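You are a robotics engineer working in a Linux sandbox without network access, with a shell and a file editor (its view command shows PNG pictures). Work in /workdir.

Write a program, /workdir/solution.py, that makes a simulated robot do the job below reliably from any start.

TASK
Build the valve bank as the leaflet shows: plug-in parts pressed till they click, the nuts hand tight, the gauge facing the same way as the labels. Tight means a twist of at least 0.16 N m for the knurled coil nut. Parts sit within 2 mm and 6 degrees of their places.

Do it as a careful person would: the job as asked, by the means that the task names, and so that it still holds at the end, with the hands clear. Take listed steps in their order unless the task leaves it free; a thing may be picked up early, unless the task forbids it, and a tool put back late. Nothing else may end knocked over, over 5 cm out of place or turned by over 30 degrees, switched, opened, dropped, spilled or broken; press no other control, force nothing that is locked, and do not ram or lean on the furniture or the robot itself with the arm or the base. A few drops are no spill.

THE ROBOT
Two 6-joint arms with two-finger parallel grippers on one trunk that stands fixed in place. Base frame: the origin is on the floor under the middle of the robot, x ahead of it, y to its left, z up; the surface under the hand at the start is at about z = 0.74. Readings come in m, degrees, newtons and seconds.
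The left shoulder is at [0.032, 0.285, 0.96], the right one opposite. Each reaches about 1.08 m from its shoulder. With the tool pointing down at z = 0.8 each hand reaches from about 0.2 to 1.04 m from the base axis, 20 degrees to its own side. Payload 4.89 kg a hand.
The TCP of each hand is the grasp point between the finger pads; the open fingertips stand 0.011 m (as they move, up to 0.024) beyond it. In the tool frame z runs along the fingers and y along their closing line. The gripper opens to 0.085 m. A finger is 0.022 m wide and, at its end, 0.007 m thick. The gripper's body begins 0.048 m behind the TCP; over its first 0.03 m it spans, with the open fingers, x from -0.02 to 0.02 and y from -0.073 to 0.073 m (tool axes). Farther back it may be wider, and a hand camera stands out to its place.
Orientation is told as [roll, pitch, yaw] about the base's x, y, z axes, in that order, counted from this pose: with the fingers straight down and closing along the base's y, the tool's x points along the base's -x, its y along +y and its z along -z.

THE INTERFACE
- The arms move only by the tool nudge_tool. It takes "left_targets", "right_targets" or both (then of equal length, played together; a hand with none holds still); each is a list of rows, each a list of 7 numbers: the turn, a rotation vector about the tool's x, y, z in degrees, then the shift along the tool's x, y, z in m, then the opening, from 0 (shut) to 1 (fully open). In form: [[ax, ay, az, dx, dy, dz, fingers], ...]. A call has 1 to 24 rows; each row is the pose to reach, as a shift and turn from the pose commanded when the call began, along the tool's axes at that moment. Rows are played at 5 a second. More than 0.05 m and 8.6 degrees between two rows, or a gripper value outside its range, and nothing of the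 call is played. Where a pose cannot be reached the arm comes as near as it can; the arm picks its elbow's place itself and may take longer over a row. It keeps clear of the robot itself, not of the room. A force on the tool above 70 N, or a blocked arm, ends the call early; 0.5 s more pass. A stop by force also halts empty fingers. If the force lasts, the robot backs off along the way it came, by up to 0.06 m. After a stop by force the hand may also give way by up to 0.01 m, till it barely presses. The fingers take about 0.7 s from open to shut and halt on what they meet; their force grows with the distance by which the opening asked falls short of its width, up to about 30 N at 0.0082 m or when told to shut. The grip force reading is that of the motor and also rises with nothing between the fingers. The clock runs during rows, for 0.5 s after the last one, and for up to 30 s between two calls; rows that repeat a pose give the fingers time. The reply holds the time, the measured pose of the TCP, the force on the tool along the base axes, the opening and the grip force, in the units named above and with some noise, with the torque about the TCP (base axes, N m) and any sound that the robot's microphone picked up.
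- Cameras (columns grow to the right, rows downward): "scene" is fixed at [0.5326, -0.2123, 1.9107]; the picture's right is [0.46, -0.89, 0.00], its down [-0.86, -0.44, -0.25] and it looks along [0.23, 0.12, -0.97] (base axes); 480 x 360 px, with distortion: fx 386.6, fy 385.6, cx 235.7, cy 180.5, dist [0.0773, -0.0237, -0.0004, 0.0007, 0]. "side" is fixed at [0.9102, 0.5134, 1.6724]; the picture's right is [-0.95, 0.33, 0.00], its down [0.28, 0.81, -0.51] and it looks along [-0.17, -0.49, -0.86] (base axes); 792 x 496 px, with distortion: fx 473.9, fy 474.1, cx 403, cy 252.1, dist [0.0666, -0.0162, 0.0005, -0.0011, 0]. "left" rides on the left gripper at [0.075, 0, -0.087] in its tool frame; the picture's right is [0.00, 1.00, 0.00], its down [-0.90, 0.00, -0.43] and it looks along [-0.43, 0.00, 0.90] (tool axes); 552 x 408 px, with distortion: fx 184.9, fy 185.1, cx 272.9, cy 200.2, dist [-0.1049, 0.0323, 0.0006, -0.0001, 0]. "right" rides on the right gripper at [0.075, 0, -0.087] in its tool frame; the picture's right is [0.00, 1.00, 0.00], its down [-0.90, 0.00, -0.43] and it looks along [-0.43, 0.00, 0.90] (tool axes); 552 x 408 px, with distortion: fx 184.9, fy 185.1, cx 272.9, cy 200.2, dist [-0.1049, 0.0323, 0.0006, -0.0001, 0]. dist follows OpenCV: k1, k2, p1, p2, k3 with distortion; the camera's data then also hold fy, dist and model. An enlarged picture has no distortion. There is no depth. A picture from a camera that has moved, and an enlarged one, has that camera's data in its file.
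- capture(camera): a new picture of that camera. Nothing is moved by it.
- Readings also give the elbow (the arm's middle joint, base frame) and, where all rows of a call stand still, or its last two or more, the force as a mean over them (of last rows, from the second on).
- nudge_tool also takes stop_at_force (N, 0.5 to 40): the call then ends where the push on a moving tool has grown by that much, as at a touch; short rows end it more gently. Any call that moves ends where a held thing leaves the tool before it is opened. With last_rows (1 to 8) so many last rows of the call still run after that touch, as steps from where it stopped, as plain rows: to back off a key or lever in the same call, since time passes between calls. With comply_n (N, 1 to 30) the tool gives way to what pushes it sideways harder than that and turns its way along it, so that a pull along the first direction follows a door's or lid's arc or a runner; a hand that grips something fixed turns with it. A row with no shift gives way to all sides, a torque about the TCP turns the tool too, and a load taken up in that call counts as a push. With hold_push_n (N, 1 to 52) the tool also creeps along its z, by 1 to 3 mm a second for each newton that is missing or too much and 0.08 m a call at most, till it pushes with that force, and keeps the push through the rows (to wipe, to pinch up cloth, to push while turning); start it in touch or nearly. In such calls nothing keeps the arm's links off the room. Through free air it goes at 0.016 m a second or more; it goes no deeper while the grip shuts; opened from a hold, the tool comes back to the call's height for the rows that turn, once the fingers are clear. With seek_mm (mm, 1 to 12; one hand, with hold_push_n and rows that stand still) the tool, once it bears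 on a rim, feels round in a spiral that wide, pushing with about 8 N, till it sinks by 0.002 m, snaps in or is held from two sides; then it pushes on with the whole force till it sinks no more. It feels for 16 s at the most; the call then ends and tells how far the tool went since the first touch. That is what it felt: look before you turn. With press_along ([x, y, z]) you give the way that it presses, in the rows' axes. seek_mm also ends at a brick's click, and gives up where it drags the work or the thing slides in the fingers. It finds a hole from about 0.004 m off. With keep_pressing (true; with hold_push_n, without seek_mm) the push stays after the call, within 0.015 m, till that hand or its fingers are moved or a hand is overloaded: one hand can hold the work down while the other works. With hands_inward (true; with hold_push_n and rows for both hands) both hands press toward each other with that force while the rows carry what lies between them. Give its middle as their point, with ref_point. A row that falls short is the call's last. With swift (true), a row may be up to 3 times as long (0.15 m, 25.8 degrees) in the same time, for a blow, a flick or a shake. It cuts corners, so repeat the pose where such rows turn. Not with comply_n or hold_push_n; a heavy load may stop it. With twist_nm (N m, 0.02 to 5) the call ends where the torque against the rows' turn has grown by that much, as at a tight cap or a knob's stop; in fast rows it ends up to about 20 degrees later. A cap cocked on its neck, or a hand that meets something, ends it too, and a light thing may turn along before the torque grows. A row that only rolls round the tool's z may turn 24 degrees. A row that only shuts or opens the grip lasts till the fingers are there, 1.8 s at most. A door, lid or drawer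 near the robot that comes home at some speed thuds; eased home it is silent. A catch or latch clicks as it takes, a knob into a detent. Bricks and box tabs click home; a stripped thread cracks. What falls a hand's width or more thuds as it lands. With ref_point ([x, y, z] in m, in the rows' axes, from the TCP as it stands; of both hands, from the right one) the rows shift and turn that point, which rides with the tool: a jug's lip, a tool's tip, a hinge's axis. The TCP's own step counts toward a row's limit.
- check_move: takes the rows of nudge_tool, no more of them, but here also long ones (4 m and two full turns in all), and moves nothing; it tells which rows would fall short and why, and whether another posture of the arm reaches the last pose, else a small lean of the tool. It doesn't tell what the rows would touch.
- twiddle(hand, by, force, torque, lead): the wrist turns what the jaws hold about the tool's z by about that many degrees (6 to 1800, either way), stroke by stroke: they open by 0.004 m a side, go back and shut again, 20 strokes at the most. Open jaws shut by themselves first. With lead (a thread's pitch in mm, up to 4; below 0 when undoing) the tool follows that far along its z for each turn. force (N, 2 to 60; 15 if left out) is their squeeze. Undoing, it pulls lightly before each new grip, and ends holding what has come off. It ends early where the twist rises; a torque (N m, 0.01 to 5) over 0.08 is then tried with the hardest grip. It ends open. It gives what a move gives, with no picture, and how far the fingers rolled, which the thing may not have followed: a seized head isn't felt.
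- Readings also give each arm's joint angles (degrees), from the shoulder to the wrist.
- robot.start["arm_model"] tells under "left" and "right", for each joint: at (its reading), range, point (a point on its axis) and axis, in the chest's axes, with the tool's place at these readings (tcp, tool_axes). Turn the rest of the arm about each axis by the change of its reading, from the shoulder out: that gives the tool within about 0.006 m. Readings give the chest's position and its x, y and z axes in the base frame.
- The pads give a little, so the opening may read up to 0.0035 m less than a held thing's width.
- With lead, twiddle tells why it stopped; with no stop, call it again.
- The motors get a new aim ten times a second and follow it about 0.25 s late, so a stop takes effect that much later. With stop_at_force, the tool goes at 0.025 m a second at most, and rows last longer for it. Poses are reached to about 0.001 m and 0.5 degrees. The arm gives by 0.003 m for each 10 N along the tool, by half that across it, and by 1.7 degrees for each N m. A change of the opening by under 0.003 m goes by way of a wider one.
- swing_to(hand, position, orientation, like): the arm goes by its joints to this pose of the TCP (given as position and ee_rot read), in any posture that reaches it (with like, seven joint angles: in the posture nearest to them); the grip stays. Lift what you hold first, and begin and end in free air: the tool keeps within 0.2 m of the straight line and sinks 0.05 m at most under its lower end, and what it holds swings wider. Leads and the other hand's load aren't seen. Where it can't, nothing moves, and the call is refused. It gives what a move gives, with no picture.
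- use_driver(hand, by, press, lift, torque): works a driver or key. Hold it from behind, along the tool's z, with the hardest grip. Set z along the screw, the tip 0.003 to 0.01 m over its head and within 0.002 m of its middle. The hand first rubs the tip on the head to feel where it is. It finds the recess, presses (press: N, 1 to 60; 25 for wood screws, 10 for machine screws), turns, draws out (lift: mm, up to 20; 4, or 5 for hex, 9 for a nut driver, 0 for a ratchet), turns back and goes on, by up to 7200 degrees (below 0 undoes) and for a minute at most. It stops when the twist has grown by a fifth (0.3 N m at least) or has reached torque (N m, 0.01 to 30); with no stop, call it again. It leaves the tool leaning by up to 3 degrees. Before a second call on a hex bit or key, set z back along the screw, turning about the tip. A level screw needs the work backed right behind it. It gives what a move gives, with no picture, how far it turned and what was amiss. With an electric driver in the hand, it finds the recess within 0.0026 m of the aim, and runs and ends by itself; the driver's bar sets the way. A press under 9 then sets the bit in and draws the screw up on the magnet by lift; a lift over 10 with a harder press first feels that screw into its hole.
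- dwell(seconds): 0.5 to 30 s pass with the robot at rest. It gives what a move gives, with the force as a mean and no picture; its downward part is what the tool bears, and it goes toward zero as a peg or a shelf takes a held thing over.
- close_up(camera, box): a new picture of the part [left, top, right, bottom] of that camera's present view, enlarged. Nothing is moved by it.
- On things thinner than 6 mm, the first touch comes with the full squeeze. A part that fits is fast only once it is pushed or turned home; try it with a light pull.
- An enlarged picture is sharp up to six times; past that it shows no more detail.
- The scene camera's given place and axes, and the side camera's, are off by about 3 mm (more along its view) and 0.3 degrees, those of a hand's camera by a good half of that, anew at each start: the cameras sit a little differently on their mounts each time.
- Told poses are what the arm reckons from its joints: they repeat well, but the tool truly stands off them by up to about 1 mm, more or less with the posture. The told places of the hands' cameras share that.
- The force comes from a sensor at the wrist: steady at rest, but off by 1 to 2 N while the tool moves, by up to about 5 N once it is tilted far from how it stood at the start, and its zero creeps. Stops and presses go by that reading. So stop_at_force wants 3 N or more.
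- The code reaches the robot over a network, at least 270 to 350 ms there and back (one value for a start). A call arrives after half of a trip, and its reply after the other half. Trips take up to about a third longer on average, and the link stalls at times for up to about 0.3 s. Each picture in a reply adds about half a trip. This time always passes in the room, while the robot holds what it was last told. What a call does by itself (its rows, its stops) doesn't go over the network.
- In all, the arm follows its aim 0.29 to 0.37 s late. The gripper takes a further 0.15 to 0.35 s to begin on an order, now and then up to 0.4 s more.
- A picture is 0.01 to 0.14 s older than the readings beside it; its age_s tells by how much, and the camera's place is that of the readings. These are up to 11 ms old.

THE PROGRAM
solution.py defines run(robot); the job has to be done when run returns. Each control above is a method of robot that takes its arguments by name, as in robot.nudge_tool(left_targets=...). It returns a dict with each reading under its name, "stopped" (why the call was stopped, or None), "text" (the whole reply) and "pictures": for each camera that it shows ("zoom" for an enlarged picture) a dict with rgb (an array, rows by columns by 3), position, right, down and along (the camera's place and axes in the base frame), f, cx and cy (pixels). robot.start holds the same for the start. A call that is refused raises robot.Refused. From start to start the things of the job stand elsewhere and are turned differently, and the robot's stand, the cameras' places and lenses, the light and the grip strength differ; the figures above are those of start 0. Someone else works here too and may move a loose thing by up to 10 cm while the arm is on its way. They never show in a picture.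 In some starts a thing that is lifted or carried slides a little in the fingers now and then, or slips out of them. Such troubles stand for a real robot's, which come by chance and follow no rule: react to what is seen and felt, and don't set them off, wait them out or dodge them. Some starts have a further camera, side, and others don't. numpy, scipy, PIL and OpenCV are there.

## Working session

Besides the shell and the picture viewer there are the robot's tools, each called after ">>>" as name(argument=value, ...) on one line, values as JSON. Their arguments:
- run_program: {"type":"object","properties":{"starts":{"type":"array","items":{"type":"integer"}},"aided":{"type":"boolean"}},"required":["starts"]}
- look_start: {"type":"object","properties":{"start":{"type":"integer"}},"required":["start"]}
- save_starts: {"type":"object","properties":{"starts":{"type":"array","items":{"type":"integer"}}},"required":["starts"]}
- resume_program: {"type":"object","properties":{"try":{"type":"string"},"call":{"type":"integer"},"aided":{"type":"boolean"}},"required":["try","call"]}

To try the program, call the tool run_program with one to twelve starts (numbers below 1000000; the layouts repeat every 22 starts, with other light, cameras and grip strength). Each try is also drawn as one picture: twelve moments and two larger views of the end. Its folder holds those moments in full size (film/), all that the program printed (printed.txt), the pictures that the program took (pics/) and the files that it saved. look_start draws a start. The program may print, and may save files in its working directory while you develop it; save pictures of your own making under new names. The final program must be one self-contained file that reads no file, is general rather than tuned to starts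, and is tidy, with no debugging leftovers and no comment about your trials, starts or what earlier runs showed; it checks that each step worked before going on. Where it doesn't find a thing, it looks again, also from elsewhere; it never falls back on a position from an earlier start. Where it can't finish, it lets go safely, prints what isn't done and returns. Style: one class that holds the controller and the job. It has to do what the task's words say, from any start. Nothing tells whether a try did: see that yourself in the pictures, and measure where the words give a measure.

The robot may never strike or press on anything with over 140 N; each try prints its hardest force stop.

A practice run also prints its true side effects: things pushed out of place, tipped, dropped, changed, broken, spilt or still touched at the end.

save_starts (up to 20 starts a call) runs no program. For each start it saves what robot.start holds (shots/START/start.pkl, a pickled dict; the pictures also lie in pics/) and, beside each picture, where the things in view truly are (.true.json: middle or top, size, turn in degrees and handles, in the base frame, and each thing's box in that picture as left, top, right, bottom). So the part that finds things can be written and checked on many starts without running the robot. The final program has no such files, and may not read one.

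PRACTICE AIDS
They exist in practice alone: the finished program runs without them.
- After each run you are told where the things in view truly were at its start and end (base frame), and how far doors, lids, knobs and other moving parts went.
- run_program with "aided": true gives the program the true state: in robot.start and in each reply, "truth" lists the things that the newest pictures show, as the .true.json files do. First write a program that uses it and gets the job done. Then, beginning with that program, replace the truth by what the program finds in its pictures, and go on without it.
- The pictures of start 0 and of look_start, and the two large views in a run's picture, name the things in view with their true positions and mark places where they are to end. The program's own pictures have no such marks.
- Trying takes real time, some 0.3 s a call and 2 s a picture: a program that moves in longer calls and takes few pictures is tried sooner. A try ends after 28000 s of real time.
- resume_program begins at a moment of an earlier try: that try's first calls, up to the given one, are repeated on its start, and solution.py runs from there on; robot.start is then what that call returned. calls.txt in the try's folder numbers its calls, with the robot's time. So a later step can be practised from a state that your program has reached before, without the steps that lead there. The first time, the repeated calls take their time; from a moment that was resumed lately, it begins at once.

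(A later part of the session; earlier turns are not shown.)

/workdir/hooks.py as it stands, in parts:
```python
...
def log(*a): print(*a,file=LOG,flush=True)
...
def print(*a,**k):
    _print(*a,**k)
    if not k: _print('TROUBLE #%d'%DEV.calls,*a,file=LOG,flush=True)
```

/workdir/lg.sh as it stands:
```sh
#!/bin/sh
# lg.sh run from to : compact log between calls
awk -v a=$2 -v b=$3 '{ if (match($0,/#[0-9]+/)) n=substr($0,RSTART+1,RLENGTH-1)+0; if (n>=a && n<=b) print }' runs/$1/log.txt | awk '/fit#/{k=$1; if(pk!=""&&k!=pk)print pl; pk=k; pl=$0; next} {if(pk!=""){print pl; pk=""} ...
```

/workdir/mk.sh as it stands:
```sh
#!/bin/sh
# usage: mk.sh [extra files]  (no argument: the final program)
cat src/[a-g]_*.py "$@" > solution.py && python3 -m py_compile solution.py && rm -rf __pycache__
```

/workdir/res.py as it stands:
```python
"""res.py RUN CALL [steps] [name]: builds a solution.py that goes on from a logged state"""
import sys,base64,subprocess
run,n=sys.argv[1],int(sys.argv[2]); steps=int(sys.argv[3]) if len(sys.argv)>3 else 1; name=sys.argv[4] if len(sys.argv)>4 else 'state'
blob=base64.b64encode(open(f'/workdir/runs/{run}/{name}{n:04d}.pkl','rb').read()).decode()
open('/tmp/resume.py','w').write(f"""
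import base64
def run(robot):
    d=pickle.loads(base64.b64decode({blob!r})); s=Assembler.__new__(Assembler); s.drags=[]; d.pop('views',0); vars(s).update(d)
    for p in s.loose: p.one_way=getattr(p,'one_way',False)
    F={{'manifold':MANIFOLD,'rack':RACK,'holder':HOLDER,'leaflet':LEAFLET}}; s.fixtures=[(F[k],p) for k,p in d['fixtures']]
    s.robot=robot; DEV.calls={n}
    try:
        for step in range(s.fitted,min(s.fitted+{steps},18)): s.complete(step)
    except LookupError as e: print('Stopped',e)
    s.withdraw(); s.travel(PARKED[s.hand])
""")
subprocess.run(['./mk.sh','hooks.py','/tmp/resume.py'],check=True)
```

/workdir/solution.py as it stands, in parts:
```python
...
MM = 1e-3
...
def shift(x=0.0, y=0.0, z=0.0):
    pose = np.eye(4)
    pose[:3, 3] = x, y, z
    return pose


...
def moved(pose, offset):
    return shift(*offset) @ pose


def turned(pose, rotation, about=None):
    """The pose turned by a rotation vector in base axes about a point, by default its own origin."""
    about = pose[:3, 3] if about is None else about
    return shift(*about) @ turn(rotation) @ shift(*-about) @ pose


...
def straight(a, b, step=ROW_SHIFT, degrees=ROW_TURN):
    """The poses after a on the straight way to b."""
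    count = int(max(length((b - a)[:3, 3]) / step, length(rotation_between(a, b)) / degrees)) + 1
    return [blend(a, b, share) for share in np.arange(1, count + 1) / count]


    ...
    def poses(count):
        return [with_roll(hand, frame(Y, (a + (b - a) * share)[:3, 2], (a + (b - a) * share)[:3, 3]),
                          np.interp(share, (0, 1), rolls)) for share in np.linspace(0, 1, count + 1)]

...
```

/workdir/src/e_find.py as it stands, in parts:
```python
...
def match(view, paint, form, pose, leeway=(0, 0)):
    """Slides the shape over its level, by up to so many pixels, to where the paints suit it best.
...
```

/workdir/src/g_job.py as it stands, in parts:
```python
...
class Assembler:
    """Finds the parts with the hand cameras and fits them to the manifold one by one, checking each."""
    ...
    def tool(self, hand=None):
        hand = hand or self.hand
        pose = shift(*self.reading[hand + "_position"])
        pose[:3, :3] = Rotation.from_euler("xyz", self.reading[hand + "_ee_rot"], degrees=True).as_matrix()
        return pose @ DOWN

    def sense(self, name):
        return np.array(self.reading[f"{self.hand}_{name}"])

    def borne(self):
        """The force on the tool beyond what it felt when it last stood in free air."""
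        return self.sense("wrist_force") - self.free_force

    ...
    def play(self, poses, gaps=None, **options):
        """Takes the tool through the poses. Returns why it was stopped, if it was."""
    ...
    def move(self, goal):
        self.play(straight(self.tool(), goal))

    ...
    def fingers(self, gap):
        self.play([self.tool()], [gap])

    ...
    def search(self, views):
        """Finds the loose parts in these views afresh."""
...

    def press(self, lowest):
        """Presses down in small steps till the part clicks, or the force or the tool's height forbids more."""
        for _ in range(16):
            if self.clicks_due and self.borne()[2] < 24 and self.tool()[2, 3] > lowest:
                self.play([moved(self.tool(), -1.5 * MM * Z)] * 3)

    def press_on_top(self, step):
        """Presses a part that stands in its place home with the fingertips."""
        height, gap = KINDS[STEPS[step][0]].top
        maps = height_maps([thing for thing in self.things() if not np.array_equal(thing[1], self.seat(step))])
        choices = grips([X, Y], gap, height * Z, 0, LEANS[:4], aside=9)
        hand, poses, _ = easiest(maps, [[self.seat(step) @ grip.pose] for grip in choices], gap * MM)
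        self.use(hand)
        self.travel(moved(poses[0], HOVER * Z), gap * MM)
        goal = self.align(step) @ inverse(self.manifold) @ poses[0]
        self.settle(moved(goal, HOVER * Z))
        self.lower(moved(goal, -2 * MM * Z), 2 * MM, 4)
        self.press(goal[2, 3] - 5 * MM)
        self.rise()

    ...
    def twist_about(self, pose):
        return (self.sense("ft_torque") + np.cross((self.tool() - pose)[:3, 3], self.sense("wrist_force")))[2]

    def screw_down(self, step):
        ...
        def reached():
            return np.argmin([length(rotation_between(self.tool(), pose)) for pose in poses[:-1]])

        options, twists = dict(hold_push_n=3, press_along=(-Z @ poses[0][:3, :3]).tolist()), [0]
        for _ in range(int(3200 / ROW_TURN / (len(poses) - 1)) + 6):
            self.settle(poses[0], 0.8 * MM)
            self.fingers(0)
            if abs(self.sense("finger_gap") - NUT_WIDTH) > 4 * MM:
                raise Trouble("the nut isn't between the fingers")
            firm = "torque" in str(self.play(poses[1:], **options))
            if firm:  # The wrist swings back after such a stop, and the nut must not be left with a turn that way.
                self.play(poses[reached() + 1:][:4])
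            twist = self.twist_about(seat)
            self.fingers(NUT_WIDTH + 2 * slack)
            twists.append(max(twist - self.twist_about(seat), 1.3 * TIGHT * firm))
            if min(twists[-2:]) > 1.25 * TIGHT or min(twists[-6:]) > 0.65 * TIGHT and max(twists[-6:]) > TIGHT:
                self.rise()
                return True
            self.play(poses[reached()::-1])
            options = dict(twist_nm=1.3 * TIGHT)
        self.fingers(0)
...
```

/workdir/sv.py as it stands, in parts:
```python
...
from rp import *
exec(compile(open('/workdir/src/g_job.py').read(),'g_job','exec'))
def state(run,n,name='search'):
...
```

```bash
cd /workdir && ./lg.sh 024_start75 232 280 170; ./lg.sh 024_start75 333 366 170
```

```text
 #232 413s move<settle<take l [882. 282.8 774. ] [0.5 -12.1 0.1] F [-0.6 -0.6 0.7] Tz 0.05 gap 44.6 0.1 
 fit#233 coil 0.94 [885. 282.9 740.5] d [-0. -0.1 0.4] [0. 0. 0.3]
 #234 416s fingers<take<advance l [881.9 282.9 774.1] [0.5 -12.1 0.2] F [-0.6 -0.7 0.8] Tz 0.04 gap 32.0 22.5 
 fit#235 coil 0.95 [885. 283.3 740.5] d [0.2 0.1 -0. ] [-0.1 0.3 0. ]
 #236 418s rise<take<advance l [881.4 282.8 818.9] [0.5 -12.1 0.2] F [-0.9 -0.3 -0.1] Tz 0.02 gap 32.0 22.5 
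 #237 422s travel<bring<enter l [847.4 -32.6 888.4] [-0.3 -12.2 -14.9] F [-1.2 -0.3 0.1] Tz 0.02 gap 32.0 23.2 
 fit#238 coil 0.98 [850.5 -33.6 854.7] d [0.1 -0. -0.1] [-0.1 -0. -0. ]
 fit#239 manifold 0.92 [850.1 -120.9 768.4] d [1. 0.8 0.4] [-0. -0. 0.2]
 #240 425s lower<enter<install l [846.5 -33.4 875.1] [0. -11.7 -15. ] F [-0.7 -0.2 1. ] Tz 0.04 gap 32.0 22.9 
 #241 427s lower<feel_down<enter l [847.4 -33.1 871. ] [0. -11.9 -15. ] F [-0.6 -0.8 -0.2] Tz 0.03 gap 32.0 22.6 STOP4 
 #242 428s lower<feel_down<enter l [847.2 -33.1 870.3] [0.1 -12.2 -15. ] F [-0.6 -0.7 -0.3] Tz 0.04 gap 32.0 22.7 STOP3 
 #243 430s move<held_fast<enter l [846.4 -33.7 872.4] [0.1 -12.2 -15. ] F [-0.8 -0.8 -0.1] Tz 0.04 gap 32.0 22.7 
 #244 431s move<held_fast<enter l [846.6 -33.7 874.1] [0.1 -12.2 -15. ] F [-0.6 -0.5 -0.6] Tz 0.01 gap 32.0 22.7 
 #245 432s move<held_fast<enter l [846.6 -33.7 875.7] [0.1 -12.2 -15. ] F [-0.6 -0.7 -0.3] Tz 0.02 gap 32.0 22.8 
 #246 433s move<held_fast<enter l [845.6 -32.8 876.6] [0.1 -12.2 -15. ] F [-0.7 -0.3 -0.6] Tz 0.0 gap 32.0 22.9 
FAST False
 #247 434s move<enter<install l [846.1 -32.7 888.3] [0.1 -12.2 -15. ] F [-0.9 -0.3 -0.5] Tz 0.02 gap 32.0 22.7 
 fit#248 coil 0.97 [849.3 -33.5 854.5] d [0.1 -0. -0.1] [-0.2 -0.2 0. ]
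 fit#249 manifold 0.92 [850.1 -120.5 768.4] d [1. 1.1 0.4] [-0. -0. 0.2]
 #250 438s lower<enter<install l [847.5 -33.4 874.9] [0.1 -12.2 -15. ] F [-0.3 -0.5 0.1] Tz 0.04 gap 32.0 22.9 
 #251 439s move<settle<enter l [846.8 -32.3 874.9] [-0.4 -11.9 -14.9] F [-0.3 -0.6 0.2] Tz 0.04 gap 32.0 23.0 
 #252 440s lower<feel_down<enter l [847.5 -32.4 870.8] [-0.4 -12. -14.9] F [0. -0.8 -0.6] Tz 0.05 gap 32.0 23.0 STOP4 
 #253 442s lower<feel_down<enter l [847.6 -32.3 860.4] [-0.1 -11.8 -15. ] F [0.8 -1.3 1.1] Tz 0.06 gap 32.0 22.7 STOP6 
 #254 444s lower<feel_down<enter l [847.3 -32.2 860.5] [0. -12.1 -14.9] F [1. -1. 1.3] Tz 0.04 gap 32.0 22.9 STOP3 
 #255 448s enter<install<advance l [848.6 -32.8 832. ] [-0.2 -11.6 -14.9] F [-1.1 -0.5 1.8] Tz 0.05 gap 32.0 23.2 STOP3 it sank and bears again, or is held from two sides
 #256 450s fingers<let_go<install l [848.6 -32.9 832. ] [-0.1 -11.6 -14.9] F [-0.9 -0.7 1.1] Tz 0.03 gap 43.9 0.1 
 #257 451s rise<let_go<install l [849. -32.8 876.5] [-0.1 -11.6 -14.9] F [-0.8 -0.5 0.6] Tz 0.02 gap 43.9 0.1 
 fit#258 manifold 0.90 [849.9 -120.6 768.2] d [0.8 -1. 0.2] [-0. -0. 0.2]
 fit#259 coil 0.81 [850.2 -32.9 800.2] d [0.8 0.7 0. ] [0. 1.1 -0.6]
HEIGHT coil 3.0 due 0
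 #260 459s travel<use<press_on_top l [450.1 579.6 1050.2] [-0.1 0. 0. ] F [-0.5 -0.7 0.7] Tz -0.01 gap 43.9 0.1 
 #261 461s fingers<travel<press_on_top r [450.3 -580.6 1050.4] [0.1 -0.1 -0.1] F [-0.9 0. -0.7] Tz 0.02 gap 13.9 0.1 
 #262 467s travel<press_on_top<secure r [850.8 -33.2 896.4] [0.2 0. 0.1] F [-1.1 -0.4 -0.2] Tz 0.01 gap 13.9 0.0 
 fit#263 manifold 0.96 [849.9 -120.8 768. ] d [-0.2 -0.1 -0. ] [-0. 0. 0.1]
 #264 469s move<settle<press_on_top r [849.6 -34.4 896.9] [0.2 -0.1 0. ] F [-0.7 0.1 -0.3] Tz 0.01 gap 13.9 0.0 
 #265 470s move<settle<press_on_top r [849.5 -34.2 895.4] [-0.5 0. -0.5] F [-1.3 -0.3 -0.7] Tz 0.01 gap 13.9 0.1 
 #266 471s move<settle<press_on_top r [850.5 -33.6 896.6] [0.2 -0.1 0.2] F [-0.4 0. -0.9] Tz 0.01 gap 13.9 0.0 
 #267 477s lower<press_on_top<secure r [849.7 -33.8 852.1] [-0.1 0.3 0.2] F [-0.9 -0.3 0.4] Tz 0.01 gap 13.9 0.0 STOP24 
 #268 479s rise<press_on_top<secure r [848.5 -33.4 896.9] [-0.1 0.3 0.2] F [-1.1 -0.3 -0.6] Tz 0.0 gap 13.9 0.1 
 fit#269 manifold 0.96 [849.9 -120.8 768.3] d [-1.2 0.8 0.3] [-0. 0. 0.1]
 fit#270 coil 0.89 [851. -33.4 799.8] d [1.4 0.5 -0.5] [-0.1 1.3 -0.3]
HEIGHT coil 2.5 due 0
 #271 482s move<settle<travel r [851.7 -33.6 896.1] [0.2 -0.1 -0.3] F [-1.3 -0.5 -0.6] Tz 0.01 gap 13.9 0.1 
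 fit#272 manifold 0.96 [849.9 -120.6 768.2] d [-1.2 -1. 0.2] [-0. -0. 0.1]
 #273 484s move<settle<press_on_top r [849.2 -34. 896.1] [-0.4 -0.1 0.1] F [-0.7 0. -0.5] Tz 0.01 gap 13.9 0.1 
 #274 485s move<settle<press_on_top r [850. -33.1 896.6] [0. 0.3 0.1] F [-1. 0. -0.3] Tz 0.01 gap 13.9 0.1 
 #275 491s lower<press_on_top<secure r [850.3 -33.4 852.3] [0.3 -0.1 0.1] F [-0.8 -0.3 0.5] Tz 0.01 gap 13.9 0.2 STOP24 
 #276 493s rise<press_on_top<secure r [850.2 -33.6 896.4] [0.4 -0.1 0.1] F [-1. 0.1 -1. ] Tz 0.0 gap 13.9 0.0 
 fit#277 manifold 0.97 [849.9 -120.6 767.9] d [-0.2 0.1 -0.1] [-0. 0. 0.1]
 fit#278 coil 0.90 [851. -33.2 799.2] d [1.4 0.4 -0.7] [0. 1.2 -0.3]
HEIGHT coil 2.3 due 0
TROUBLE #278 Step 9, coil: the coil doesn't go home
WITHDRAW
 #279 495s fingers<withdraw<complete r [850.2 -33.6 896.6] [0.4 -0.1 0.1] F [-0.6 -0.4 -0.3] Tz 0.01 gap 13.9 0.1 
 #280 497s rise<withdraw<complete r [849.8 -33.9 942.6] [0.4 -0.1 0.1] F [-1.3 0.5 -0.6] Tz -0.01 gap 13.9 0.0 
 #333 617s fingers<travel<take r [862.4 -33.2 942.1] [-0.3 -4.9 0.1] F [0. 0.1 -0.5] Tz 0.02 gap 44.6 0.1 
 #334 620s travel<take<advance r [852. -35.5 877.2] [1.7 -4.3 29.7] F [-0.5 -0.4 -0.1] Tz 0.02 gap 44.6 0.0 
 fit#335 coil 0.96 [851.1 -33.3 797.8] d [0.1 0.2 -0.5] [-0.5 -0.4 -2.9]
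 #336 622s move<settle<take r [850.3 -34.1 877.2] [0.9 -3.5 26.5] F [-0.6 0. -0.8] Tz 0.04 gap 44.6 0.1 
 #337 625s lower<take<advance r [851.2 -34. 832. ] [0.6 -4.1 27.1] F [-0.4 -0.1 0.3] Tz 0.03 gap 44.6 0.0 
 fit#338 coil 0.96 [850.9 -33.3 798.2] d [-0.2 -0.1 0.5] [-0.1 -0.1 -1.4]
 #339 627s fingers<take<advance r [851.3 -34. 832.2] [0.6 -4.1 27.1] F [-0.6 -0.1 0.5] Tz 0.03 gap 32.0 22.5 
 fit#340 coil 0.96 [850.9 -33.5 798.2] d [0.1 0.1 -0.4] [0.2 0. -0. ]
SLIP (0,) coil [-0.1 0.1 0.4] [-0.2 -0. 0. ]
 #341 630s rise<take<advance r [851.4 -34. 877. ] [0.6 -4.1 27.1] F [-0.5 0.2 -1.5] Tz 0.01 gap 32.0 22.4 
 #342 631s move<settle<travel r [848.6 -34.3 888.7] [0. -6.2 29.9] F [-0.1 0.1 -1.2] Tz 0.02 gap 32.0 22.7 
 fit#343 coil 0.96 [849.7 -33.9 854.2] d [-0. -0. -0.] [0.1 0.1 -0. ]
 fit#344 manifold 0.95 [850. -120.6 767.9] d [-1.2 -1. -0.1] [-0. -0. 0.1]
 #345 634s lower<enter<install r [849.4 -33.9 874.6] [0. -6.2 29.9] F [-0.5 0.1 -1.1] Tz 0.02 gap 32.0 22.7 
 #346 635s move<settle<enter r [849.1 -34.6 875.6] [-0.1 -5.7 29.9] F [-0.8 0.4 -1.5] Tz 0.01 gap 32.0 22.8 
 #347 637s lower<feel_down<enter r [849.3 -34.4 871.4] [-0.1 -5.9 29.9] F [0. 0.6 -1.6] Tz 0.0 gap 32.0 22.6 STOP4 
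 #348 639s lower<feel_down<enter r [850.3 -34.8 859.7] [-0.1 -6. 29.9] F [2. 1.7 -1.8] Tz 0.02 gap 32.0 22.6 STOP7 
 #349 641s lower<feel_down<enter r [850.3 -34.8 844.1] [-0.3 -5.7 30.4] F [-0.5 0.4 -1.7] Tz 0.02 gap 32.0 22.6 STOP8 
 #350 643s lower<feel_down<enter r [850.2 -34.8 843.9] [-0.3 -5.7 30.4] F [-0.2 0.3 -1.7] Tz 0.02 gap 32.0 22.7 STOP2 
 #351 644s move<held_fast<enter r [850. -35. 844.5] [-0.4 -5.9 30.4] F [3.9 0.4 -3.5] Tz 0.01 gap 32.0 22.5 
 #352 645s move<held_fast<enter r [850.1 -34.6 847.1] [-0.4 -5.8 30.4] F [2.5 -0.2 -2.9] Tz 0.01 gap 32.0 22.5 
 #353 646s move<held_fast<enter r [849.7 -34.7 848.3] [-0.4 -5.9 30.4] F [4.7 0.3 -4.4] Tz 0.01 gap 32.0 22.9 
 #354 647s move<held_fast<enter r [850. -34.5 850. ] [-0.4 -5.8 30.4] F [2.7 0.3 -3.4] Tz 0.01 gap 32.0 22.6 
FAST False
 #355 648s move<enter<install r [848.4 -34.9 888.6] [-0.3 -5.6 30.4] F [-0.4 0.4 -1.9] Tz 0.0 gap 32.0 23.0 
 fit#356 coil 0.96 [849.2 -34.1 854.9] d [-0. -0. -0.] [0.1 0. -0. ]
 fit#357 manifold 0.95 [849.8 -120.6 768. ] d [-1.3 1. -0. ] [-0. -0. 0.1]
 #358 652s lower<enter<install r [849.5 -33.8 875.7] [-0.2 -6.2 29.7] F [-0.2 0. -1.2] Tz 0.02 gap 32.0 23.1 
 #359 653s move<settle<enter r [848.7 -34.7 875. ] [-0.2 -6.2 30.3] F [-0.2 0. -1.2] Tz 0.04 gap 32.0 23.4 
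 #360 656s lower<feel_down<enter r [849.6 -34.2 860.2] [-0.2 -6.2 30.3] F [0.7 0.4 -0.9] Tz -0.01 gap 32.0 22.8 STOP8 
 #361 657s lower<feel_down<enter r [849.6 -34.1 859.7] [-0.5 -6.3 29.8] F [0.1 0.2 -1.5] Tz 0.01 gap 32.0 22.1 STOP3 
 #362 668s enter<install<advance r [848.7 -34.4 831.4] [0.3 -6.5 29.2] F [1. -0.2 0.5] Tz 0.03 gap 32.0 23.0 STOP3 it sank and bears again, or is held from two sides; the
 #363 670s fingers<let_go<install r [848.6 -34.4 831.4] [0.3 -6.5 29.2] F [-0.2 -0.4 -0.5] Tz 0.03 gap 43.9 0.1 
 #364 672s rise<let_go<install r [848.4 -34.9 876.1] [0.3 -6.5 29.2] F [-0.6 0. -0.4] Tz 0.01 gap 43.9 0.1 
 fit#365 manifold 0.93 [849.6 -120.7 767.9] d [-0.5 -0.1 -0.1] [-0. -0. 0.1]
 fit#366 coil 0.96 [849.4 -33.8 796.9] d [-0.1 -0.2 0. ] [0. 0.3 -1. ]
HEIGHT coil 0.0 due 0
STEP 10 coil #366 real 1002s
TAKE after #366 coil left [771.1 362.7 740. ] -> [850.1 -91.6 797. ] seat tilt 12>12 w32 gc0.0 slack 6.0 6.0 cost 1.39 1
```

```bash
cd /workdir && cat > t16.py <<'E'
import re,glob,sys
from collections import Counter,defaultdict
H=defaultdict(list); A=defaultdict(Counter); P=Counter(); S=Counter(); TW=[]; mx=[]
for f in sorted(glob.glob(f'/workdir/runs/{sys.argv[1]}_*/log.txt')):
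    run=f.split('/')[-2]; kind=None; n=0; tw=[]; F=0; sounds=Counter()
    for l in open(f).read().split('\n')+['STEP 99 end #']:
        if l.startswith('STEP'):
            if kind: A[kind][n]+=1
            if kind=='nut': TW.append((run[-2:],[round(a-b,2) for a,b in zip(tw[::2],tw[1::2])][-3:],len(tw)//2))
            kind=re.match(r'STEP \d+ (.*?) #',l)[1].split()[-1]; n=0; tw=[]
        if 'travel<bring<enter' in l or 'move<enter<' in l: n+= 'move<enter<' in l
        if l.startswith('HEIGHT'): H[kind].append(float(l.split()[-3]))
        if 'lower<press_on_top' in l: P[kind]+=1
        if l.startswith('    twist'): tw.append(float(l.split()[1]))
        m=re.search(r' F \[([^\]]*)\]',l)
        if m: F=max(F,max(abs(float(x)) for x in m[1].split()))
        for s in re.findall('snap|pop|crack|thud',l): sounds[s]+=1
    print(run,'maxF',F,dict(sounds))
for k in H: print(k,'retries',dict(A[k]),'press',P[k],'height %.1f..%.1f'%(min(H[k]),max(H[k])))
print(TW)
E
python3 t16.py 024; ./lg.sh 024_start73 557 563 170
```

```text
024_start67 maxF 16.1 {'snap': 8}
024_start68 maxF 16.0 {'snap': 8}
024_start69 maxF 14.1 {'snap': 8}
024_start70 maxF 15.4 {'snap': 8}
024_start72 maxF 17.6 {'snap': 8}
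024_start73 maxF 16.8 {'snap': 8}
024_start74 maxF 17.6 {'snap': 8}
024_start75 maxF 14.3 {'snap': 8}
024_start76 maxF 15.1 {'snap': 8}
024_start77 maxF 15.4 {'snap': 8}
024_start80 maxF 14.5 {'snap': 8}
024_start81 maxF 15.2 {'snap': 8}
gasket retries {0: 46, 1: 2} press 0 height -0.6..0.5
valve retries {0: 35, 1: 1} press 0 height -0.8..0.6
block retries {0: 12} press 0 height -0.4..0.5
coil retries {0: 31, 1: 4, 2: 1} press 5 height -0.4..3.0
nut retries {0: 36} press 0 height -0.5..0.6
silencer retries {0: 24} press 0 height -0.2..0.5
coupling retries {0: 12} press 1 height 0.1..2.3
gauge retries {0: 12} press 0 height -0.0..0.5
[('67', [0.04, 0.21, 0.22], 18), ('67', [0.01, 0.19, 0.19], 13), ('67', [0.04, 0.23, 0.22], 13), ('68', [0.01, 0.3, 0.38], 18), ('68', [0.01, 0.33, 0.37], 13), ('68', [0.01, 0.34, 0.34], 13), ('69', [0.05, 0.19, 0.21], 18), ('69', [0.01, 0.2, 0.2], 13), ('69', [0.05, 0.18, 0.16], 13), ('70', [0.03, 0.22, 0.3], 13), ('70', [0.05, 0.21, 0.29], 13), ('70', [0.02, 0.34, 0.22], 13), ('72', [0.0, 0.35, 0.21], 18), ('72', [0.02, 0.28, 0.35], 13), ('72', [0.04, 0.35, 0.4], 13), ('73', [0.02, 0.2, 0.2], 13), ('73', [0.03, 0.23, 0.26], 13), ('73', [0.03, 0.21, 0.23], 13), ('74', [0.02, 0.22, 0.23], 13), ('74', [0.01, 0.25, 0.19], 13), ('74', [0.02, 0.22, 0.22], 13), ('75', [0.18, 0.15, 0.18], 19), ('75', [0.19, 0.16, 0.17], 14), ('75', [0.2, 0.12, 0.14], 16), ('76', [0.03, 0.34, 0.33], 13), ('76', [0.03, 0.28, 0.38], 13), ('76', [0.03, 0.42, 0.28], 13), ('77', [0.13, 0.11, 0.14], 22), ('77', [0.15, 0.14, 0.15], 15), ('77', [0.13, 0.16, 0.13], 14), ('80', [0.01, 0.24, 0.23], 13), ('80', [0.03, 0.22, 0.21], 13), ('80', [0.03, 0.23, 0.22], 13), ('81', [0.19, 0.18, 0.16], 14), ('81', [0.16, 0.17, 0.2], 14), ('81', [0.17, 0.16, 0.18], 15)]
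 fit#557 silencer 0.97 [871.3 -317.7 757.6] d [0.1 -0.2 0.4] [0.1 0.1 0.2]
HEIGHT silencer 0.4 due 0
STEP 16 silencer #557 real 1808s
TAKE after #557 silencer right [1054.8 -403.4 740. ] -> [828.4 -317.7 757. ] seat tilt 28>28 w15 gc0.0 slack 6.0 6.0 cost 1.75 1
 #558 1230s travel<take<advance r [1046.3 -404. 829.9] [0. -27.9 3.6] F [0.3 0. 0.4] Tz 0.02 gap 26.7 0.1 
 fit#559 silencer 0.86 [1054.5 -403.9 740.5] d [-0.3 -0.5 0.5] [0. 0. 4.8]
TAKE after #559 silencer right [1054.5 -403.9 740. ] -> [828.4 -317.7 757. ] seat tilt 28>28 w15 gc0.0 slack 6.0 6.0 cost 1.59 1
 #560 1232s move<settle<travel r [1045.6 -403.2 828.5] [0.1 -27.9 -1.6] F [0.6 0.8 0. ] Tz -0.03 gap 26.7 0.1 
 fit#561 silencer 0.83 [1054.5 -403.8 740.4] d [0. 0.1 0.4] [0. 0. 1.9]
 #562 1234s move<settle<take r [1045.2 -403.9 829.6] [-0.3 -28.1 0.4] F [1. 0.2 0. ] Tz 0.01 gap 26.7 0.0 
 #563 1237s lower<take<advance r [1045.9 -403.8 787.6] [-0.3 -28.1 0.4] F [0. 0.2 -0.2] Tz 0.0 gap 26.7 0.1 STOP10 
TROUBLE #563 Step 16, silencer: the fingers touch something on the way to the silencer
WITHDRAW
```

```bash
cd /workdir && for r in 77 75 81; do echo == $r; awk '/^STEP 1[2-4]/{print $1,$2} /^STEP 15/{exit} /screw_down<secure/ && !/fingers<|settle|lower|travel|rise/{line=$0; getline nx; if (nx ~ /twist/) {split(nx,a," "); getline n2; getline n3; split(n3,b," "); t=a[2]-b[2]; if (t>0.08 || prevstop) {match(line,/\] \[[^]]*\]/); g=line; sub(/.*gap /,"",g); print "   ",substr(line,3,5),substr(line,RSTART+2,RLENGTH-2),"twist",t,substr(g,1,40),(prevstop?"after firm stop":"")}; prevstop=0} else if (line ~ /torque grew/) {prevstop=1; match(line,/Tz [^ ]*/); print "    STOP", substr(line,3,5), substr(line,RSTART,RLENGTH); line=nx; getline nx;  if (nx ~ /twist/) {split(nx,a," "); getline n2; getline n3; split(n3,b," ");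 print "       then",a[2]-b[2]; prevstop=0}}}' runs/024_start$r/log.txt; done
```

```text
== 77
STEP 12
    #422  [  0.2 -20.2 -33.8] twist 0.169 25.9 20.8   
    #429  [ -0.2 -20.1 -33.7] twist 0.172 25.9 20.5   
    #433  [  0.2 -20.  -33.9] twist 0.191 25.9 20.8   
    #437  [  0.1 -19.7 -33.8] twist 0.129 25.9 20.9   
    #441  [  0.2 -20.3 -33.8] twist 0.108 25.9 20.9   
    #446  [  0.2 -20.  -34. ] twist 0.14 25.9 20.9   
STEP 13
    #547  [ -0.1  -6.  -72.8] twist 0.18 25.9 21.0   
    #551  [  0.1  -5.9 -72.8] twist 0.149 25.9 21.1   
    STOP #557  Tz -0.12
       then 0.14
    STOP #565  Tz -0.19
       then 0.15
STEP 14
    #660  [  0.    0.  -73.1] twist 0.129 25.9 20.8   
    STOP #665  Tz -0.21
       then 0.16
    STOP #671  Tz -0.17
       then 0.131
== 75
STEP 12
    STOP #507  Tz -0.1
       then 0.11
    #512  [  0.   -0.3 -73. ] twist 0.1 26.1 22.6   
    STOP #516  Tz -0.12
       then 0.17
    #521  [  0.    0.  -72.9] twist 0.11 26.1 22.4   
    STOP #526  Tz -0.09
       then 0.15
    #531  [  0.1  -0.2 -72.5] twist 0.18 26.1 22.5   
    #537  [  0.1  -0.2 -72.8] twist 0.149 26.1 23.3   
    STOP #541  Tz -0.1
       then 0.18
STEP 13
    #626  [ -0.3  -0.1 -72.8] twist 0.19 26.1 22.6   
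    STOP #633  Tz -0.11
       then 0.16
    STOP #638  Tz -0.14
       then 0.17
STEP 14
    STOP #722  Tz -0.12
       then 0.18
    #727  [  0.   -0.1 -72.8] twist 0.18 26.1 22.4   
    #731  [ -0.1   0.  -72.7] twist 0.2 26.1 22.5   
    STOP #735  Tz -0.1
       then 0.12
    STOP #740  Tz -0.15
       then 0.14
== 81
STEP 12
    #389  [ -0.1  -0.4 -72.5] twist 0.19 25.9 21.6   
    STOP #393  Tz -0.14
       then 0.18
    STOP #398  Tz -0.15
       then 0.16
STEP 13
    #483  [  0.   -0.3 -72.7] twist 0.16 25.9 21.7   
    STOP #488  Tz -0.14
       then 0.17
    STOP #493  Tz -0.15
       then 0.2
STEP 14
    STOP #588  Tz -0.13
       then 0.19
    #595  [  0.3   0.2 -87.7] twist 0.17 25.9 22.1   
    STOP #600  Tz -0.15
       then 0.16
    STOP #605  Tz -0.15
       then 0.18
```

```bash
cd /workdir && grep -c "lower<take" runs/024_*/log.txt | tr '\n' ' ' | sed 's/runs\/024_start//g; s/\/log.txt//g'; echo; grep "lower<take.*stopped" runs/024_*/log.txt | cut -c1-230; grep -A3 "lower<take" runs/024_start73/log.txt | grep -A3 '#58[0-9]' | cut -c1-170 | head -8; ls runs/024_start77/state03* runs/024_start77/state04*; sed -n '446,448p' runs/024_start77/calls.txt | cut -c1-200; ./lg.sh 024_start77 445 449
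```

```text
67:20 68:20 69:21 70:19 72:22 73:19 74:19 75:20 76:19 77:21 80:23 81:24 
runs/024_start73/log.txt:  #563 1237s lower<take<advance r [1045.9 -403.8  787.6] [ -0.3 -28.1   0.4] F [ 0.   0.2 -0.2] Tz 0.0 gap 26.7 0.1  stopped in row 10 (right hand): the force on the tool changed by as much as was asked; t
  #581 1268s lower<take<advance r [1046.1 -406.1  784.8] [  0.  -27.9  19.6] F [-0.1  0.1 -0.1] Tz 0.04 gap 27.3 0.0  
  #582 1269s move<settle<take r [1046.7 -407.2  783.6] [  0.1 -28.4  20.1] F [-0.2  0.2 -0.5] Tz 0.02 gap 27.3 0.0  
    fit#583 silencer 0.90 [1054.9 -403.6  740.3] d [0.1 0.1 0.2] [ 0.   0.  -0.1]
  #584 1271s fingers<take<advance r [1046.6 -407.2  783.6] [  0.1 -28.4  20.1] F [-0.4  0.3 -0.1] Tz 0.0 gap 14.7 22.7  
--
  #605 1303s lower<take<advance r [ 924.5 -215.4  785.2] [ -0.1  -6.  -10.3] F [ 0.6 -0.7 -0.2] Tz 0.01 gap 26.7 0.0  
    fit#606 coupling 0.80 [ 926.6 -216.4  740.2] d [-0.2 -0.2  0.2] [ 0.   0.  -0.3]
runs/024_start77/state0316.pkl
runs/024_start77/state0450.pkl
runs/024_start77/state0470.pkl
446 917.0 s nudge_tool
447 918.6 s nudge_tool
448 920.1 s nudge_tool
 #445 911s fingers<screw_down<secure r [900.1 -34.9 856.7] [0.2 -19.5 94.1] F [0.5 0.1 -0.5] Tz 0.08 gap 25.9 20.6 
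 #446 917s screw_down<secure<install r [899.1 -32.9 856.4] [0.2 -20. -34. ] F [0.8 1. 1. ] Tz 0.1 gap 25.9 20.9 
 twist 0.098
 #447 919s fingers<screw_down<secure r [899. -32.9 856.4] [0.2 -20. -34.1] F [0.7 0.7 -0.7] Tz -0.04 gap 36.0 0.0 
 twist -0.042
 #448 920s rise<screw_down<secure r [899.3 -32.8 901.6] [0.2 -20. -34.1] F [0.5 1. -0.4] Tz -0.06 gap 36.0 0.0 
 fit#449 manifold 0.91 [900. -121. 768.2] d [-1.3 1. 0.2] [-0. 0. 0.2]
```

```bash
cd /workdir && python3 - <<'E'
def sub(f,a,b):
    f='src/'+f; s=open(f).read(); assert s.count(a)==1,(f,a,s.count(a)); open(f,'w').write(s.replace(a,b))
sub('g_job.py','''                self.play(poses[reached() + 1:][:4])
''','''                onward = poses[reached() + 1:][:4]
                self.play(straight(self.tool(), onward[0]) + onward[1:])
''')
sub('g_job.py','''    def press(self, lowest):
        """Presses down in small steps till the part clicks, or the force or the tool's height forbids more."""
        for _ in range(16):
            if self.clicks_due and self.borne()[2] < 24 and self.tool()[2, 3] > lowest:
''','''    def press(self, lowest, least=-np.inf):
        """Presses down in small steps till no click is due and the least force is borne, but not too hard or deep."""
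        for _ in range(16):
            if self.borne()[2] < (24 if self.clicks_due else least) and self.tool()[2, 3] > lowest:
''')
sub('g_job.py','''        self.press(goal[2, 3] - 5 * MM)
''','''        self.press(goal[2, 3] - 5 * MM, 10)
''')
E
python3 res.py 024_start77 450 1 && cat >> solution.py <<'E'

def run(robot):
    s=Assembler.__new__(Assembler); s.robot=robot; s.reading=robot.start; s.hand='right'; s.gaps={'right':0.036,'left':0.08}; s.load=None; s.free_force=np.zeros(3)
    seat=shift(0.9,-0.0336,0.827); axis=np.array([*(s.tool()[:2,3]+0),0])
    def yaw():
        r=robot.capture(camera='right'); return [t['yaw'] for t in r['truth'] if 'nut' in t['name'] and t['centre'][2]>0.8]
    def go(a,step=8,**k):
        t=s.tool(); n=int(abs(a)/step+0.999); return s.play([turned(t,Z*a*(i+1)/n,axis) for i in range(n)],**k)
    print('yaw',yaw())
    for rep in range(2):
        go(90 if rep==0 else 45); zero=np.mean([ (s.play([s.tool()]*2),s.twist_about(seat))[1] for _ in range(4)]); s.fingers(0); t0=s.tool(); tw=[]
        for i in range(30):
            s.play([turned(t0,-Z*1.5*(i+1),axis)]*2); tw.append(round(s.twist_about(seat)-zero,2))
        print('slow',[float(x) for x in tw],yaw()); s.fingers(0.036)
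    for rep in range(3):
        go(120 if rep else 80); s.fingers(0); r=go(-120,24,swift=True); a=s.twist_about(seat); s.fingers(0.036); print('swift',r,round(a-s.twist_about(seat),2),yaw())
    go(20); zero=np.mean([ (s.play([s.tool()]*2),s.twist_about(seat))[1] for _ in range(4)]); s.fingers(0); t0=s.tool(); tw=[]
    for i in range(30):
        s.play([turned(t0,Z*1.5*(i+1),axis)]*2); tw.append(round(s.twist_about(seat)-zero,2))
        if i%5==4: tw.append(yaw()[0])
    print('undo',[float(x) for x in tw]); s.fingers(0.036); s.move(moved(s.tool(),0.05*Z))
E
```

```text
(no output)
```

>>> resume_program(try="024_start77", call=447, aided=true)

```text
start 77: the program ran to its end; ended at 1115 s after 136 calls; force stops 0; side effects: none; picture: runs/025_start77/film.png
truly, at the start (base frame, m): valve gasket middle [0.757, -0.117, 0.758], turned -112.0 degrees; valve gasket middle [0.736, -0.169, 0.758], turned -112.0 degrees; valve gasket middle [0.716, -0.221, 0.758], turned -112.0 degrees; valve gasket middle [0.695, -0.273, 0.758], turned -112.0 degrees; solenoid coil middle [0.909, 0.205, 0.755], turned -53.0 degrees; solenoid coil middle [0.661, 0.24, 0.755], turned -45.0 degrees; solenoid coil middle [0.719, 0.157, 0.755], turned -137.0 degrees; plug-in valve middle [0.75, 0.26, 0.773], turned 177.0 degrees; plug-in valve middle [0.781, 0.157, 0.773], turned 11.0 degrees; plug-in valve middle [0.755, 0.356, 0.773], turned -37.0 degrees; knurled coil nut middle [0.868, 0.282, 0.746], turned -40.0 degrees; knurled coil nut middle [0.98, 0.314, 0.746], turned 5.0 degrees; knurled coil nut middle [1.008, 0.244, 0.746], turned -76.0 degrees; blanking block middle [0.842, -0.641, 0.748], turned -15.0 degrees; manifold gauge middle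 [0.746, -0.403, 0.751], turned 88.0 degrees; supply coupling middle [0.683, -0.449, 0.758], turned 99.0 degrees
truly, at the end (base frame, m): valve gasket middle [0.9, -0.208, 0.77], turned -90.0 degrees; valve gasket middle [0.899, -0.149, 0.77], turned -90.0 degrees; valve gasket middle [0.9, -0.091, 0.769], turned -90.0 degrees; valve gasket middle [0.9, -0.033, 0.77], turned -90.0 degrees; solenoid coil middle [0.9, -0.15, 0.812], turned -20.0 degrees; solenoid coil middle [0.9, -0.033, 0.812], turned -97.0 degrees; solenoid coil middle [0.9, -0.092, 0.812], turned -121.0 degrees; plug-in valve middle [0.9, -0.033, 0.805], turned 89.0 degrees; plug-in valve middle [0.9, -0.091, 0.804], turned -90.0 degrees; plug-in valve middle [0.899, -0.15, 0.804], turned -90.0 degrees; knurled coil nut middle [0.868, 0.282, 0.746], turned -40.0 degrees; knurled coil nut middle [0.98, 0.314, 0.746], turned 5.0 degrees; knurled coil nut middle [0.9, -0.033, 0.833], turned -68.0 degrees; blanking block middle [0.9, -0.207, 0.779], turned 90.0 degrees; manifold gauge middle [0.746, -0.403, 0.751], turned 88.0 degrees; supply coupling middle [0.683, -0.449, 0.758], turned 99.0 degrees
yaw [-76.0]
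slow [0.11, 0.05, 0.13, 0.17, 0.12, 0.08, 0.06, 0.11, 0.06, 0.13, 0.11, 0.06, 0.12, 0.11, 0.05, 0.1, 0.04, 0.06, -0.0, 0.04, -0.03, 0.08, 0.1, 0.07, 0.02, 0.1, 0.1, 0.09, 0.02, 0.04] [-81.0]
slow [0.14, 0.1, 0.09, 0.16, 0.15, 0.16, 0.17, 0.15, 0.12, 0.1, 0.11, 0.1, 0.06, 0.12, 0.11, 0.16, 0.08, 0.17, 0.16, 0.16, -0.0, 0.09, 0.04, 0.02, 0.05, 0.09, 0.1, 0.05, 0.11, 0.09] [-85.0]
swift None 0.18 [-87.0]
swift None 0.18 [-88.0]
swift None 0.12 [-90.0]
undo [-0.08, -0.03, -0.01, -0.04, -0.14, -88.0, -0.16, -0.14, -0.12, -0.13, -0.12, -85.0, -0.15, -0.08, -0.04, -0.06, -0.03, -84.0, -0.05, -0.08, -0.13, -0.03, -0.05, -80.0, -0.08, -0.01, -0.01, 0.01, -0.01, -75.0, -0.02, 0.0, -0.01, 0.01, 0.05, -68.0]
```

```bash
cd /workdir && for r in 76 68 72; do n=$(grep -m1 "rise<screw_down" runs/024_start$r/log.txt | grep -o '#[0-9]*' | tr -d '#'); echo "== $r $n"; ./lg.sh 024_start$r $((n-12)) $n 150; done | head -60
```

```text
== 76 382
 #370 704s screw_down<secure<install r [850.6 -133. 856. ] [-0.1 -0.1 -73.1] F [1.5 -0.9 0.2] Tz 0.02 gap 26.0 43.8 
 twist 0.021
 #371 705s fingers<screw_down<secure r [850.5 -133. 855.8] [0.2 0.4 -73.1] F [0.3 -0.2 0.2] Tz -0.01 gap 35.5 0.0 
 twist -0.010
 #372 710s screw_down<secure<install r [850.3 -132.2 856.2] [0. 0.1 103.2] F [0. 0.3 -0.3] Tz 0.0 gap 35.5 0.0 
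 #373 712s fingers<screw_down<secure r [850.3 -132.2 856.4] [0. 0.1 103. ] F [0.1 0. 0.4] Tz -0.02 gap 26.0 44.1 
 #374 717s screw_down<secure<install r [851.1 -132.9 856. ] [-0.3 -0.2 -40.8] F [0.6 -0.1 0.3] Tz -0.2 gap 26.0 44.1 STOP19 the torque grew by the amo
 #375 718s screw_down<secure<install r [850.2 -132. 855.8] [0.1 -0.1 -72. ] F [-0.2 -0.1 1. ] Tz 0.34 gap 26.0 44.0 
 twist 0.340
 #376 720s fingers<screw_down<secure r [850.2 -132. 855.8] [0.1 -0.1 -72.6] F [-0.3 0. 0.2] Tz 0.0 gap 36.0 0.0 
 twist 0.000
 #377 725s screw_down<secure<install r [850.8 -132.3 856.5] [0.2 -0.1 103. ] F [-0.3 -0.1 0.6] Tz -0.01 gap 36.0 0.0 
 #378 727s fingers<screw_down<secure r [850.5 -132.4 856.4] [0.3 -0.1 103. ] F [-1. -0.6 0.5] Tz 0.06 gap 26.0 44.2 
 #379 728s screw_down<secure<install r [850.3 -132.3 856.4] [-0.2 0. 97.7] F [-0.1 0.3 -0.3] Tz -0.35 gap 26.0 44.1 STOP3 the torque grew by the amoun
 #380 730s screw_down<secure<install r [850.9 -132.1 856.4] [0.1 0. 63.8] F [0.7 -0.5 0.2] Tz 0.33 gap 26.0 43.7 
 twist 0.330
 #381 731s fingers<screw_down<secure r [850.8 -132. 856.4] [0.1 0.1 63.3] F [-0.5 -0.3 0. ] Tz 0.0 gap 36.0 0.0 
 twist 0.001
 #382 733s rise<screw_down<secure r [850.6 -133. 900.7] [0.1 0. 63.3] F [0.4 0.6 -0.1] Tz -0.01 gap 36.0 0.1 
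== 68 454
 #442 874s move<settle<travel r [901.8 -34.4 880. ] [-0.1 -20.1 94. ] F [0. 0. -0.1] Tz 0.03 gap 35.5 0.1 
 fit#443 manifold 0.84 [900.2 -119.6 768.6] d [-1.9 -0.4 0.6] [-0. -0. -0.]
 #444 877s lower<screw_down<secure r [899.9 -32.7 857.1] [0.4 -20. 93.8] F [0.3 -0.3 0.3] Tz 0.06 gap 35.5 0.1 
 #445 878s fingers<screw_down<secure r [900.1 -32.8 857.4] [0.4 -20. 93.9] F [0.9 -0.3 0.2] Tz 0.06 gap 26.0 37.5 
 #446 883s screw_down<secure<advance r [899.4 -32.5 854.7] [-0.2 -20.1 -33.7] F [-0.6 0.1 3.2] Tz 0.39 gap 26.0 37.9 
 twist 0.390
 #447 884s fingers<screw_down<secure r [899.4 -32.6 853.7] [-0.3 -20.2 -34.4] F [-0.8 -0.5 0.3] Tz 0.09 gap 35.5 0.0 
 twist 0.091
 #448 888s screw_down<secure<advance r [899.1 -32.5 857.1] [-0.5 -20.1 94.4] F [0. -0.4 0.5] Tz 0.03 gap 35.5 0.1 
 #449 890s move<settle<screw_down r [900.5 -33.8 857.1] [0.1 -20. 94.1] F [-0.4 0.6 -0.3] Tz 0.02 gap 35.5 0.0 
 #450 891s fingers<screw_down<secure r [900. -33.8 857.2] [0.2 -20. 94.1] F [-3.1 -0.1 0.1] Tz 0.01 gap 26.0 37.7 
 #451 892s screw_down<secure<advance r [900.1 -33.9 857.2] [0.4 -20. 92.8] F [-0.7 0.5 -0.3] Tz -0.33 gap 26.0 37.3 STOP2 the torque grew by the amoun
 #452 894s screw_down<secure<advance r [900. -32.4 857. ] [0. -20. 63.6] F [-0.5 -0.6 0. ] Tz 0.4 gap 26.0 37.6 
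 twist 0.401
 #453 896s fingers<screw_down<secure r [900. -32.4 857. ] [0. -20. 63.] F [-0.7 -0.4 -0.3] Tz 0.02 gap 36.0 0.0 
 twist 0.021
 #454 897s rise<screw_down<secure r [900.1 -32.9 902. ] [-0.1 -20. 63. ] F [-0.6 -0.1 -0.5] Tz 0.01 gap 36.0 0.0 
== 72 483
 #471 943s travel<screw_down<secure r [902.2 -36.7 878.3] [-0.1 -19.7 93.4] F [-1.6 -0.7 -0.2] Tz -0.06 gap 35.6 0.0 
 #472 944s move<settle<travel r [900.4 -34.8 880.5] [-0.2 -20.2 93.8] F [-1.3 -0.1 -1.2] Tz -0.06 gap 35.6 0.2 
 fit#473 manifold 0.91 [899.6 -120.3 767.2] d [0.9 1.5 -0.8] [-0. -0. 0.1]
 #474 947s lower<screw_down<secure r [899.8 -33.4 855.5] [0.2 -19.8 94.1] F [-1. -0.5 -0.3] Tz -0.02 gap 35.6 0.1 
 #475 949s fingers<screw_down<secure r [899.7 -33.6 855.5] [0.3 -19.8 94. ] F [-2.5 0.2 -0.1] Tz -0.09 gap 26.0 37.9 
 #476 953s screw_down<secure<advance r [898.9 -32.9 853.2] [0. -20.2 -33.5] F [0. -0.9 2.3] Tz 0.34 gap 26.0 37.8 
 twist 0.341
 #477 955s fingers<screw_down<secure r [898.9 -32.9 853.2] [0. -20.2 -34.2] F [0.2 0.5 1.5] Tz -0.01 gap 36.0 0.0 
 twist -0.011
 #478 959s screw_down<secure<advance r [899.2 -34.1 855.5] [0.3 -20.1 93.8] F [-1.8 -0.7 -0.5] Tz -0.06 gap 36.0 0.1 
 #479 960s fingers<screw_down<secure r [899.5 -34.2 855.5] [0.3 -20.1 93.8] F [-0.2 -0.1 -0.3] Tz -0.06 gap 26.0 37.7 
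 #480 962s screw_down<secure<advance r [899.9 -34.3 855.3] [0.4 -20.2 92.2] F [-0.1 0.1 -1.4] Tz -0.39 gap 26.0 38.0 STOP2 the torque grew by the amou
 #481 964s screw_down<secure<advance r [899. -33.7 855.2] [-0.3 -19.9 63. ] F [-0.5 -2.3 -0.9] Tz 0.2 gap 26.0 38.1 
 twist 0.202
 #482 967s fingers<screw_down<secure r [899.1 -33.3 855.7] [-0.3 -19.9 62.9] F [-1. -0.3 0.1] Tz -0.01 gap 35.6 0.1 
 twist -0.009
 #483 968s rise<screw_down<secure r [899.3 -33.4 899.8] [-0.3 -19.8 62.9] F [-1.4 0.2 -0.7] Tz -0.05 gap 35.6 0.0 
```

```bash
cd /workdir && cat > nutexp.py <<'E'

def rig(robot,gap):
    s=Assembler.__new__(Assembler); s.robot=robot; s.reading=robot.start; s.hand='right'; s.gaps={'right':gap,'left':0.08}; s.load=None; s.free_force=np.zeros(3)
    axis=np.array([*s.tool()[:2,3],0]); seat=shift(*axis)
    def yaw(cap=False):
        r=robot.capture(camera='right') if cap else s.reading
        return ([int(t['yaw']) for t in r.get('truth',[]) if 'nut' in t['name'] and t['centre'][2]>0.8 and abs(t['centre'][1]-axis[1])<0.02] or [None])[0]
    def go(a,step=8,**k):
        t=s.tool(); n=int(abs(a)/step+0.999); return s.play([turned(t,Z*a*(i+1)/n,axis) for i in range(n)],**k)
    def T(): return round(float(s.sense('ft_torque')[2]),2)
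    def steps(d,n,name,stop=None):
        t0=s.tool(); out=[]
        for i in range(n):
            s.play([turned(t0,Z*d*(i+1),axis)]); out.append('%.0f:%s:%.2f'%(s.reading['right_ee_rot'][2],yaw(),T()))
        print(name,' '.join(out),'| cap',yaw(True))
    return s,yaw,go,T,steps
E
cat > /tmp/e.py <<'E'
def run(robot):
    s,yaw,go,T,steps=rig(robot,0)
    print('start',yaw(),yaw(True),T()); go(-116); print(yaw(),yaw(True),T())
    steps(-2,32,'tighten'); s.fingers(0.036); print('open',yaw(True),T()); s.fingers(0); print('shut',yaw(True),T())
    steps(2,30,'undo'); s.fingers(0.036); go(60); s.fingers(0); print('regrip',yaw(True),T())
    for k in range(3):
        go(-128); a=T(); y=yaw(True); s.fingers(0.036); print('stroke',a,y,yaw(True),T()); go(128); s.fingers(0); print('regrip',yaw(True),T())
    r=go(-64,twist_nm=0.2); print('stop',r and 1,T(),yaw(True)); go(-32); print('onward',T(),yaw(True)); s.fingers(0.036); print('open',yaw(True))
    s.move(moved(s.tool(),0.05*Z))
E
./mk.sh hooks.py nutexp.py /tmp/e.py
```

```text
(no output)
```

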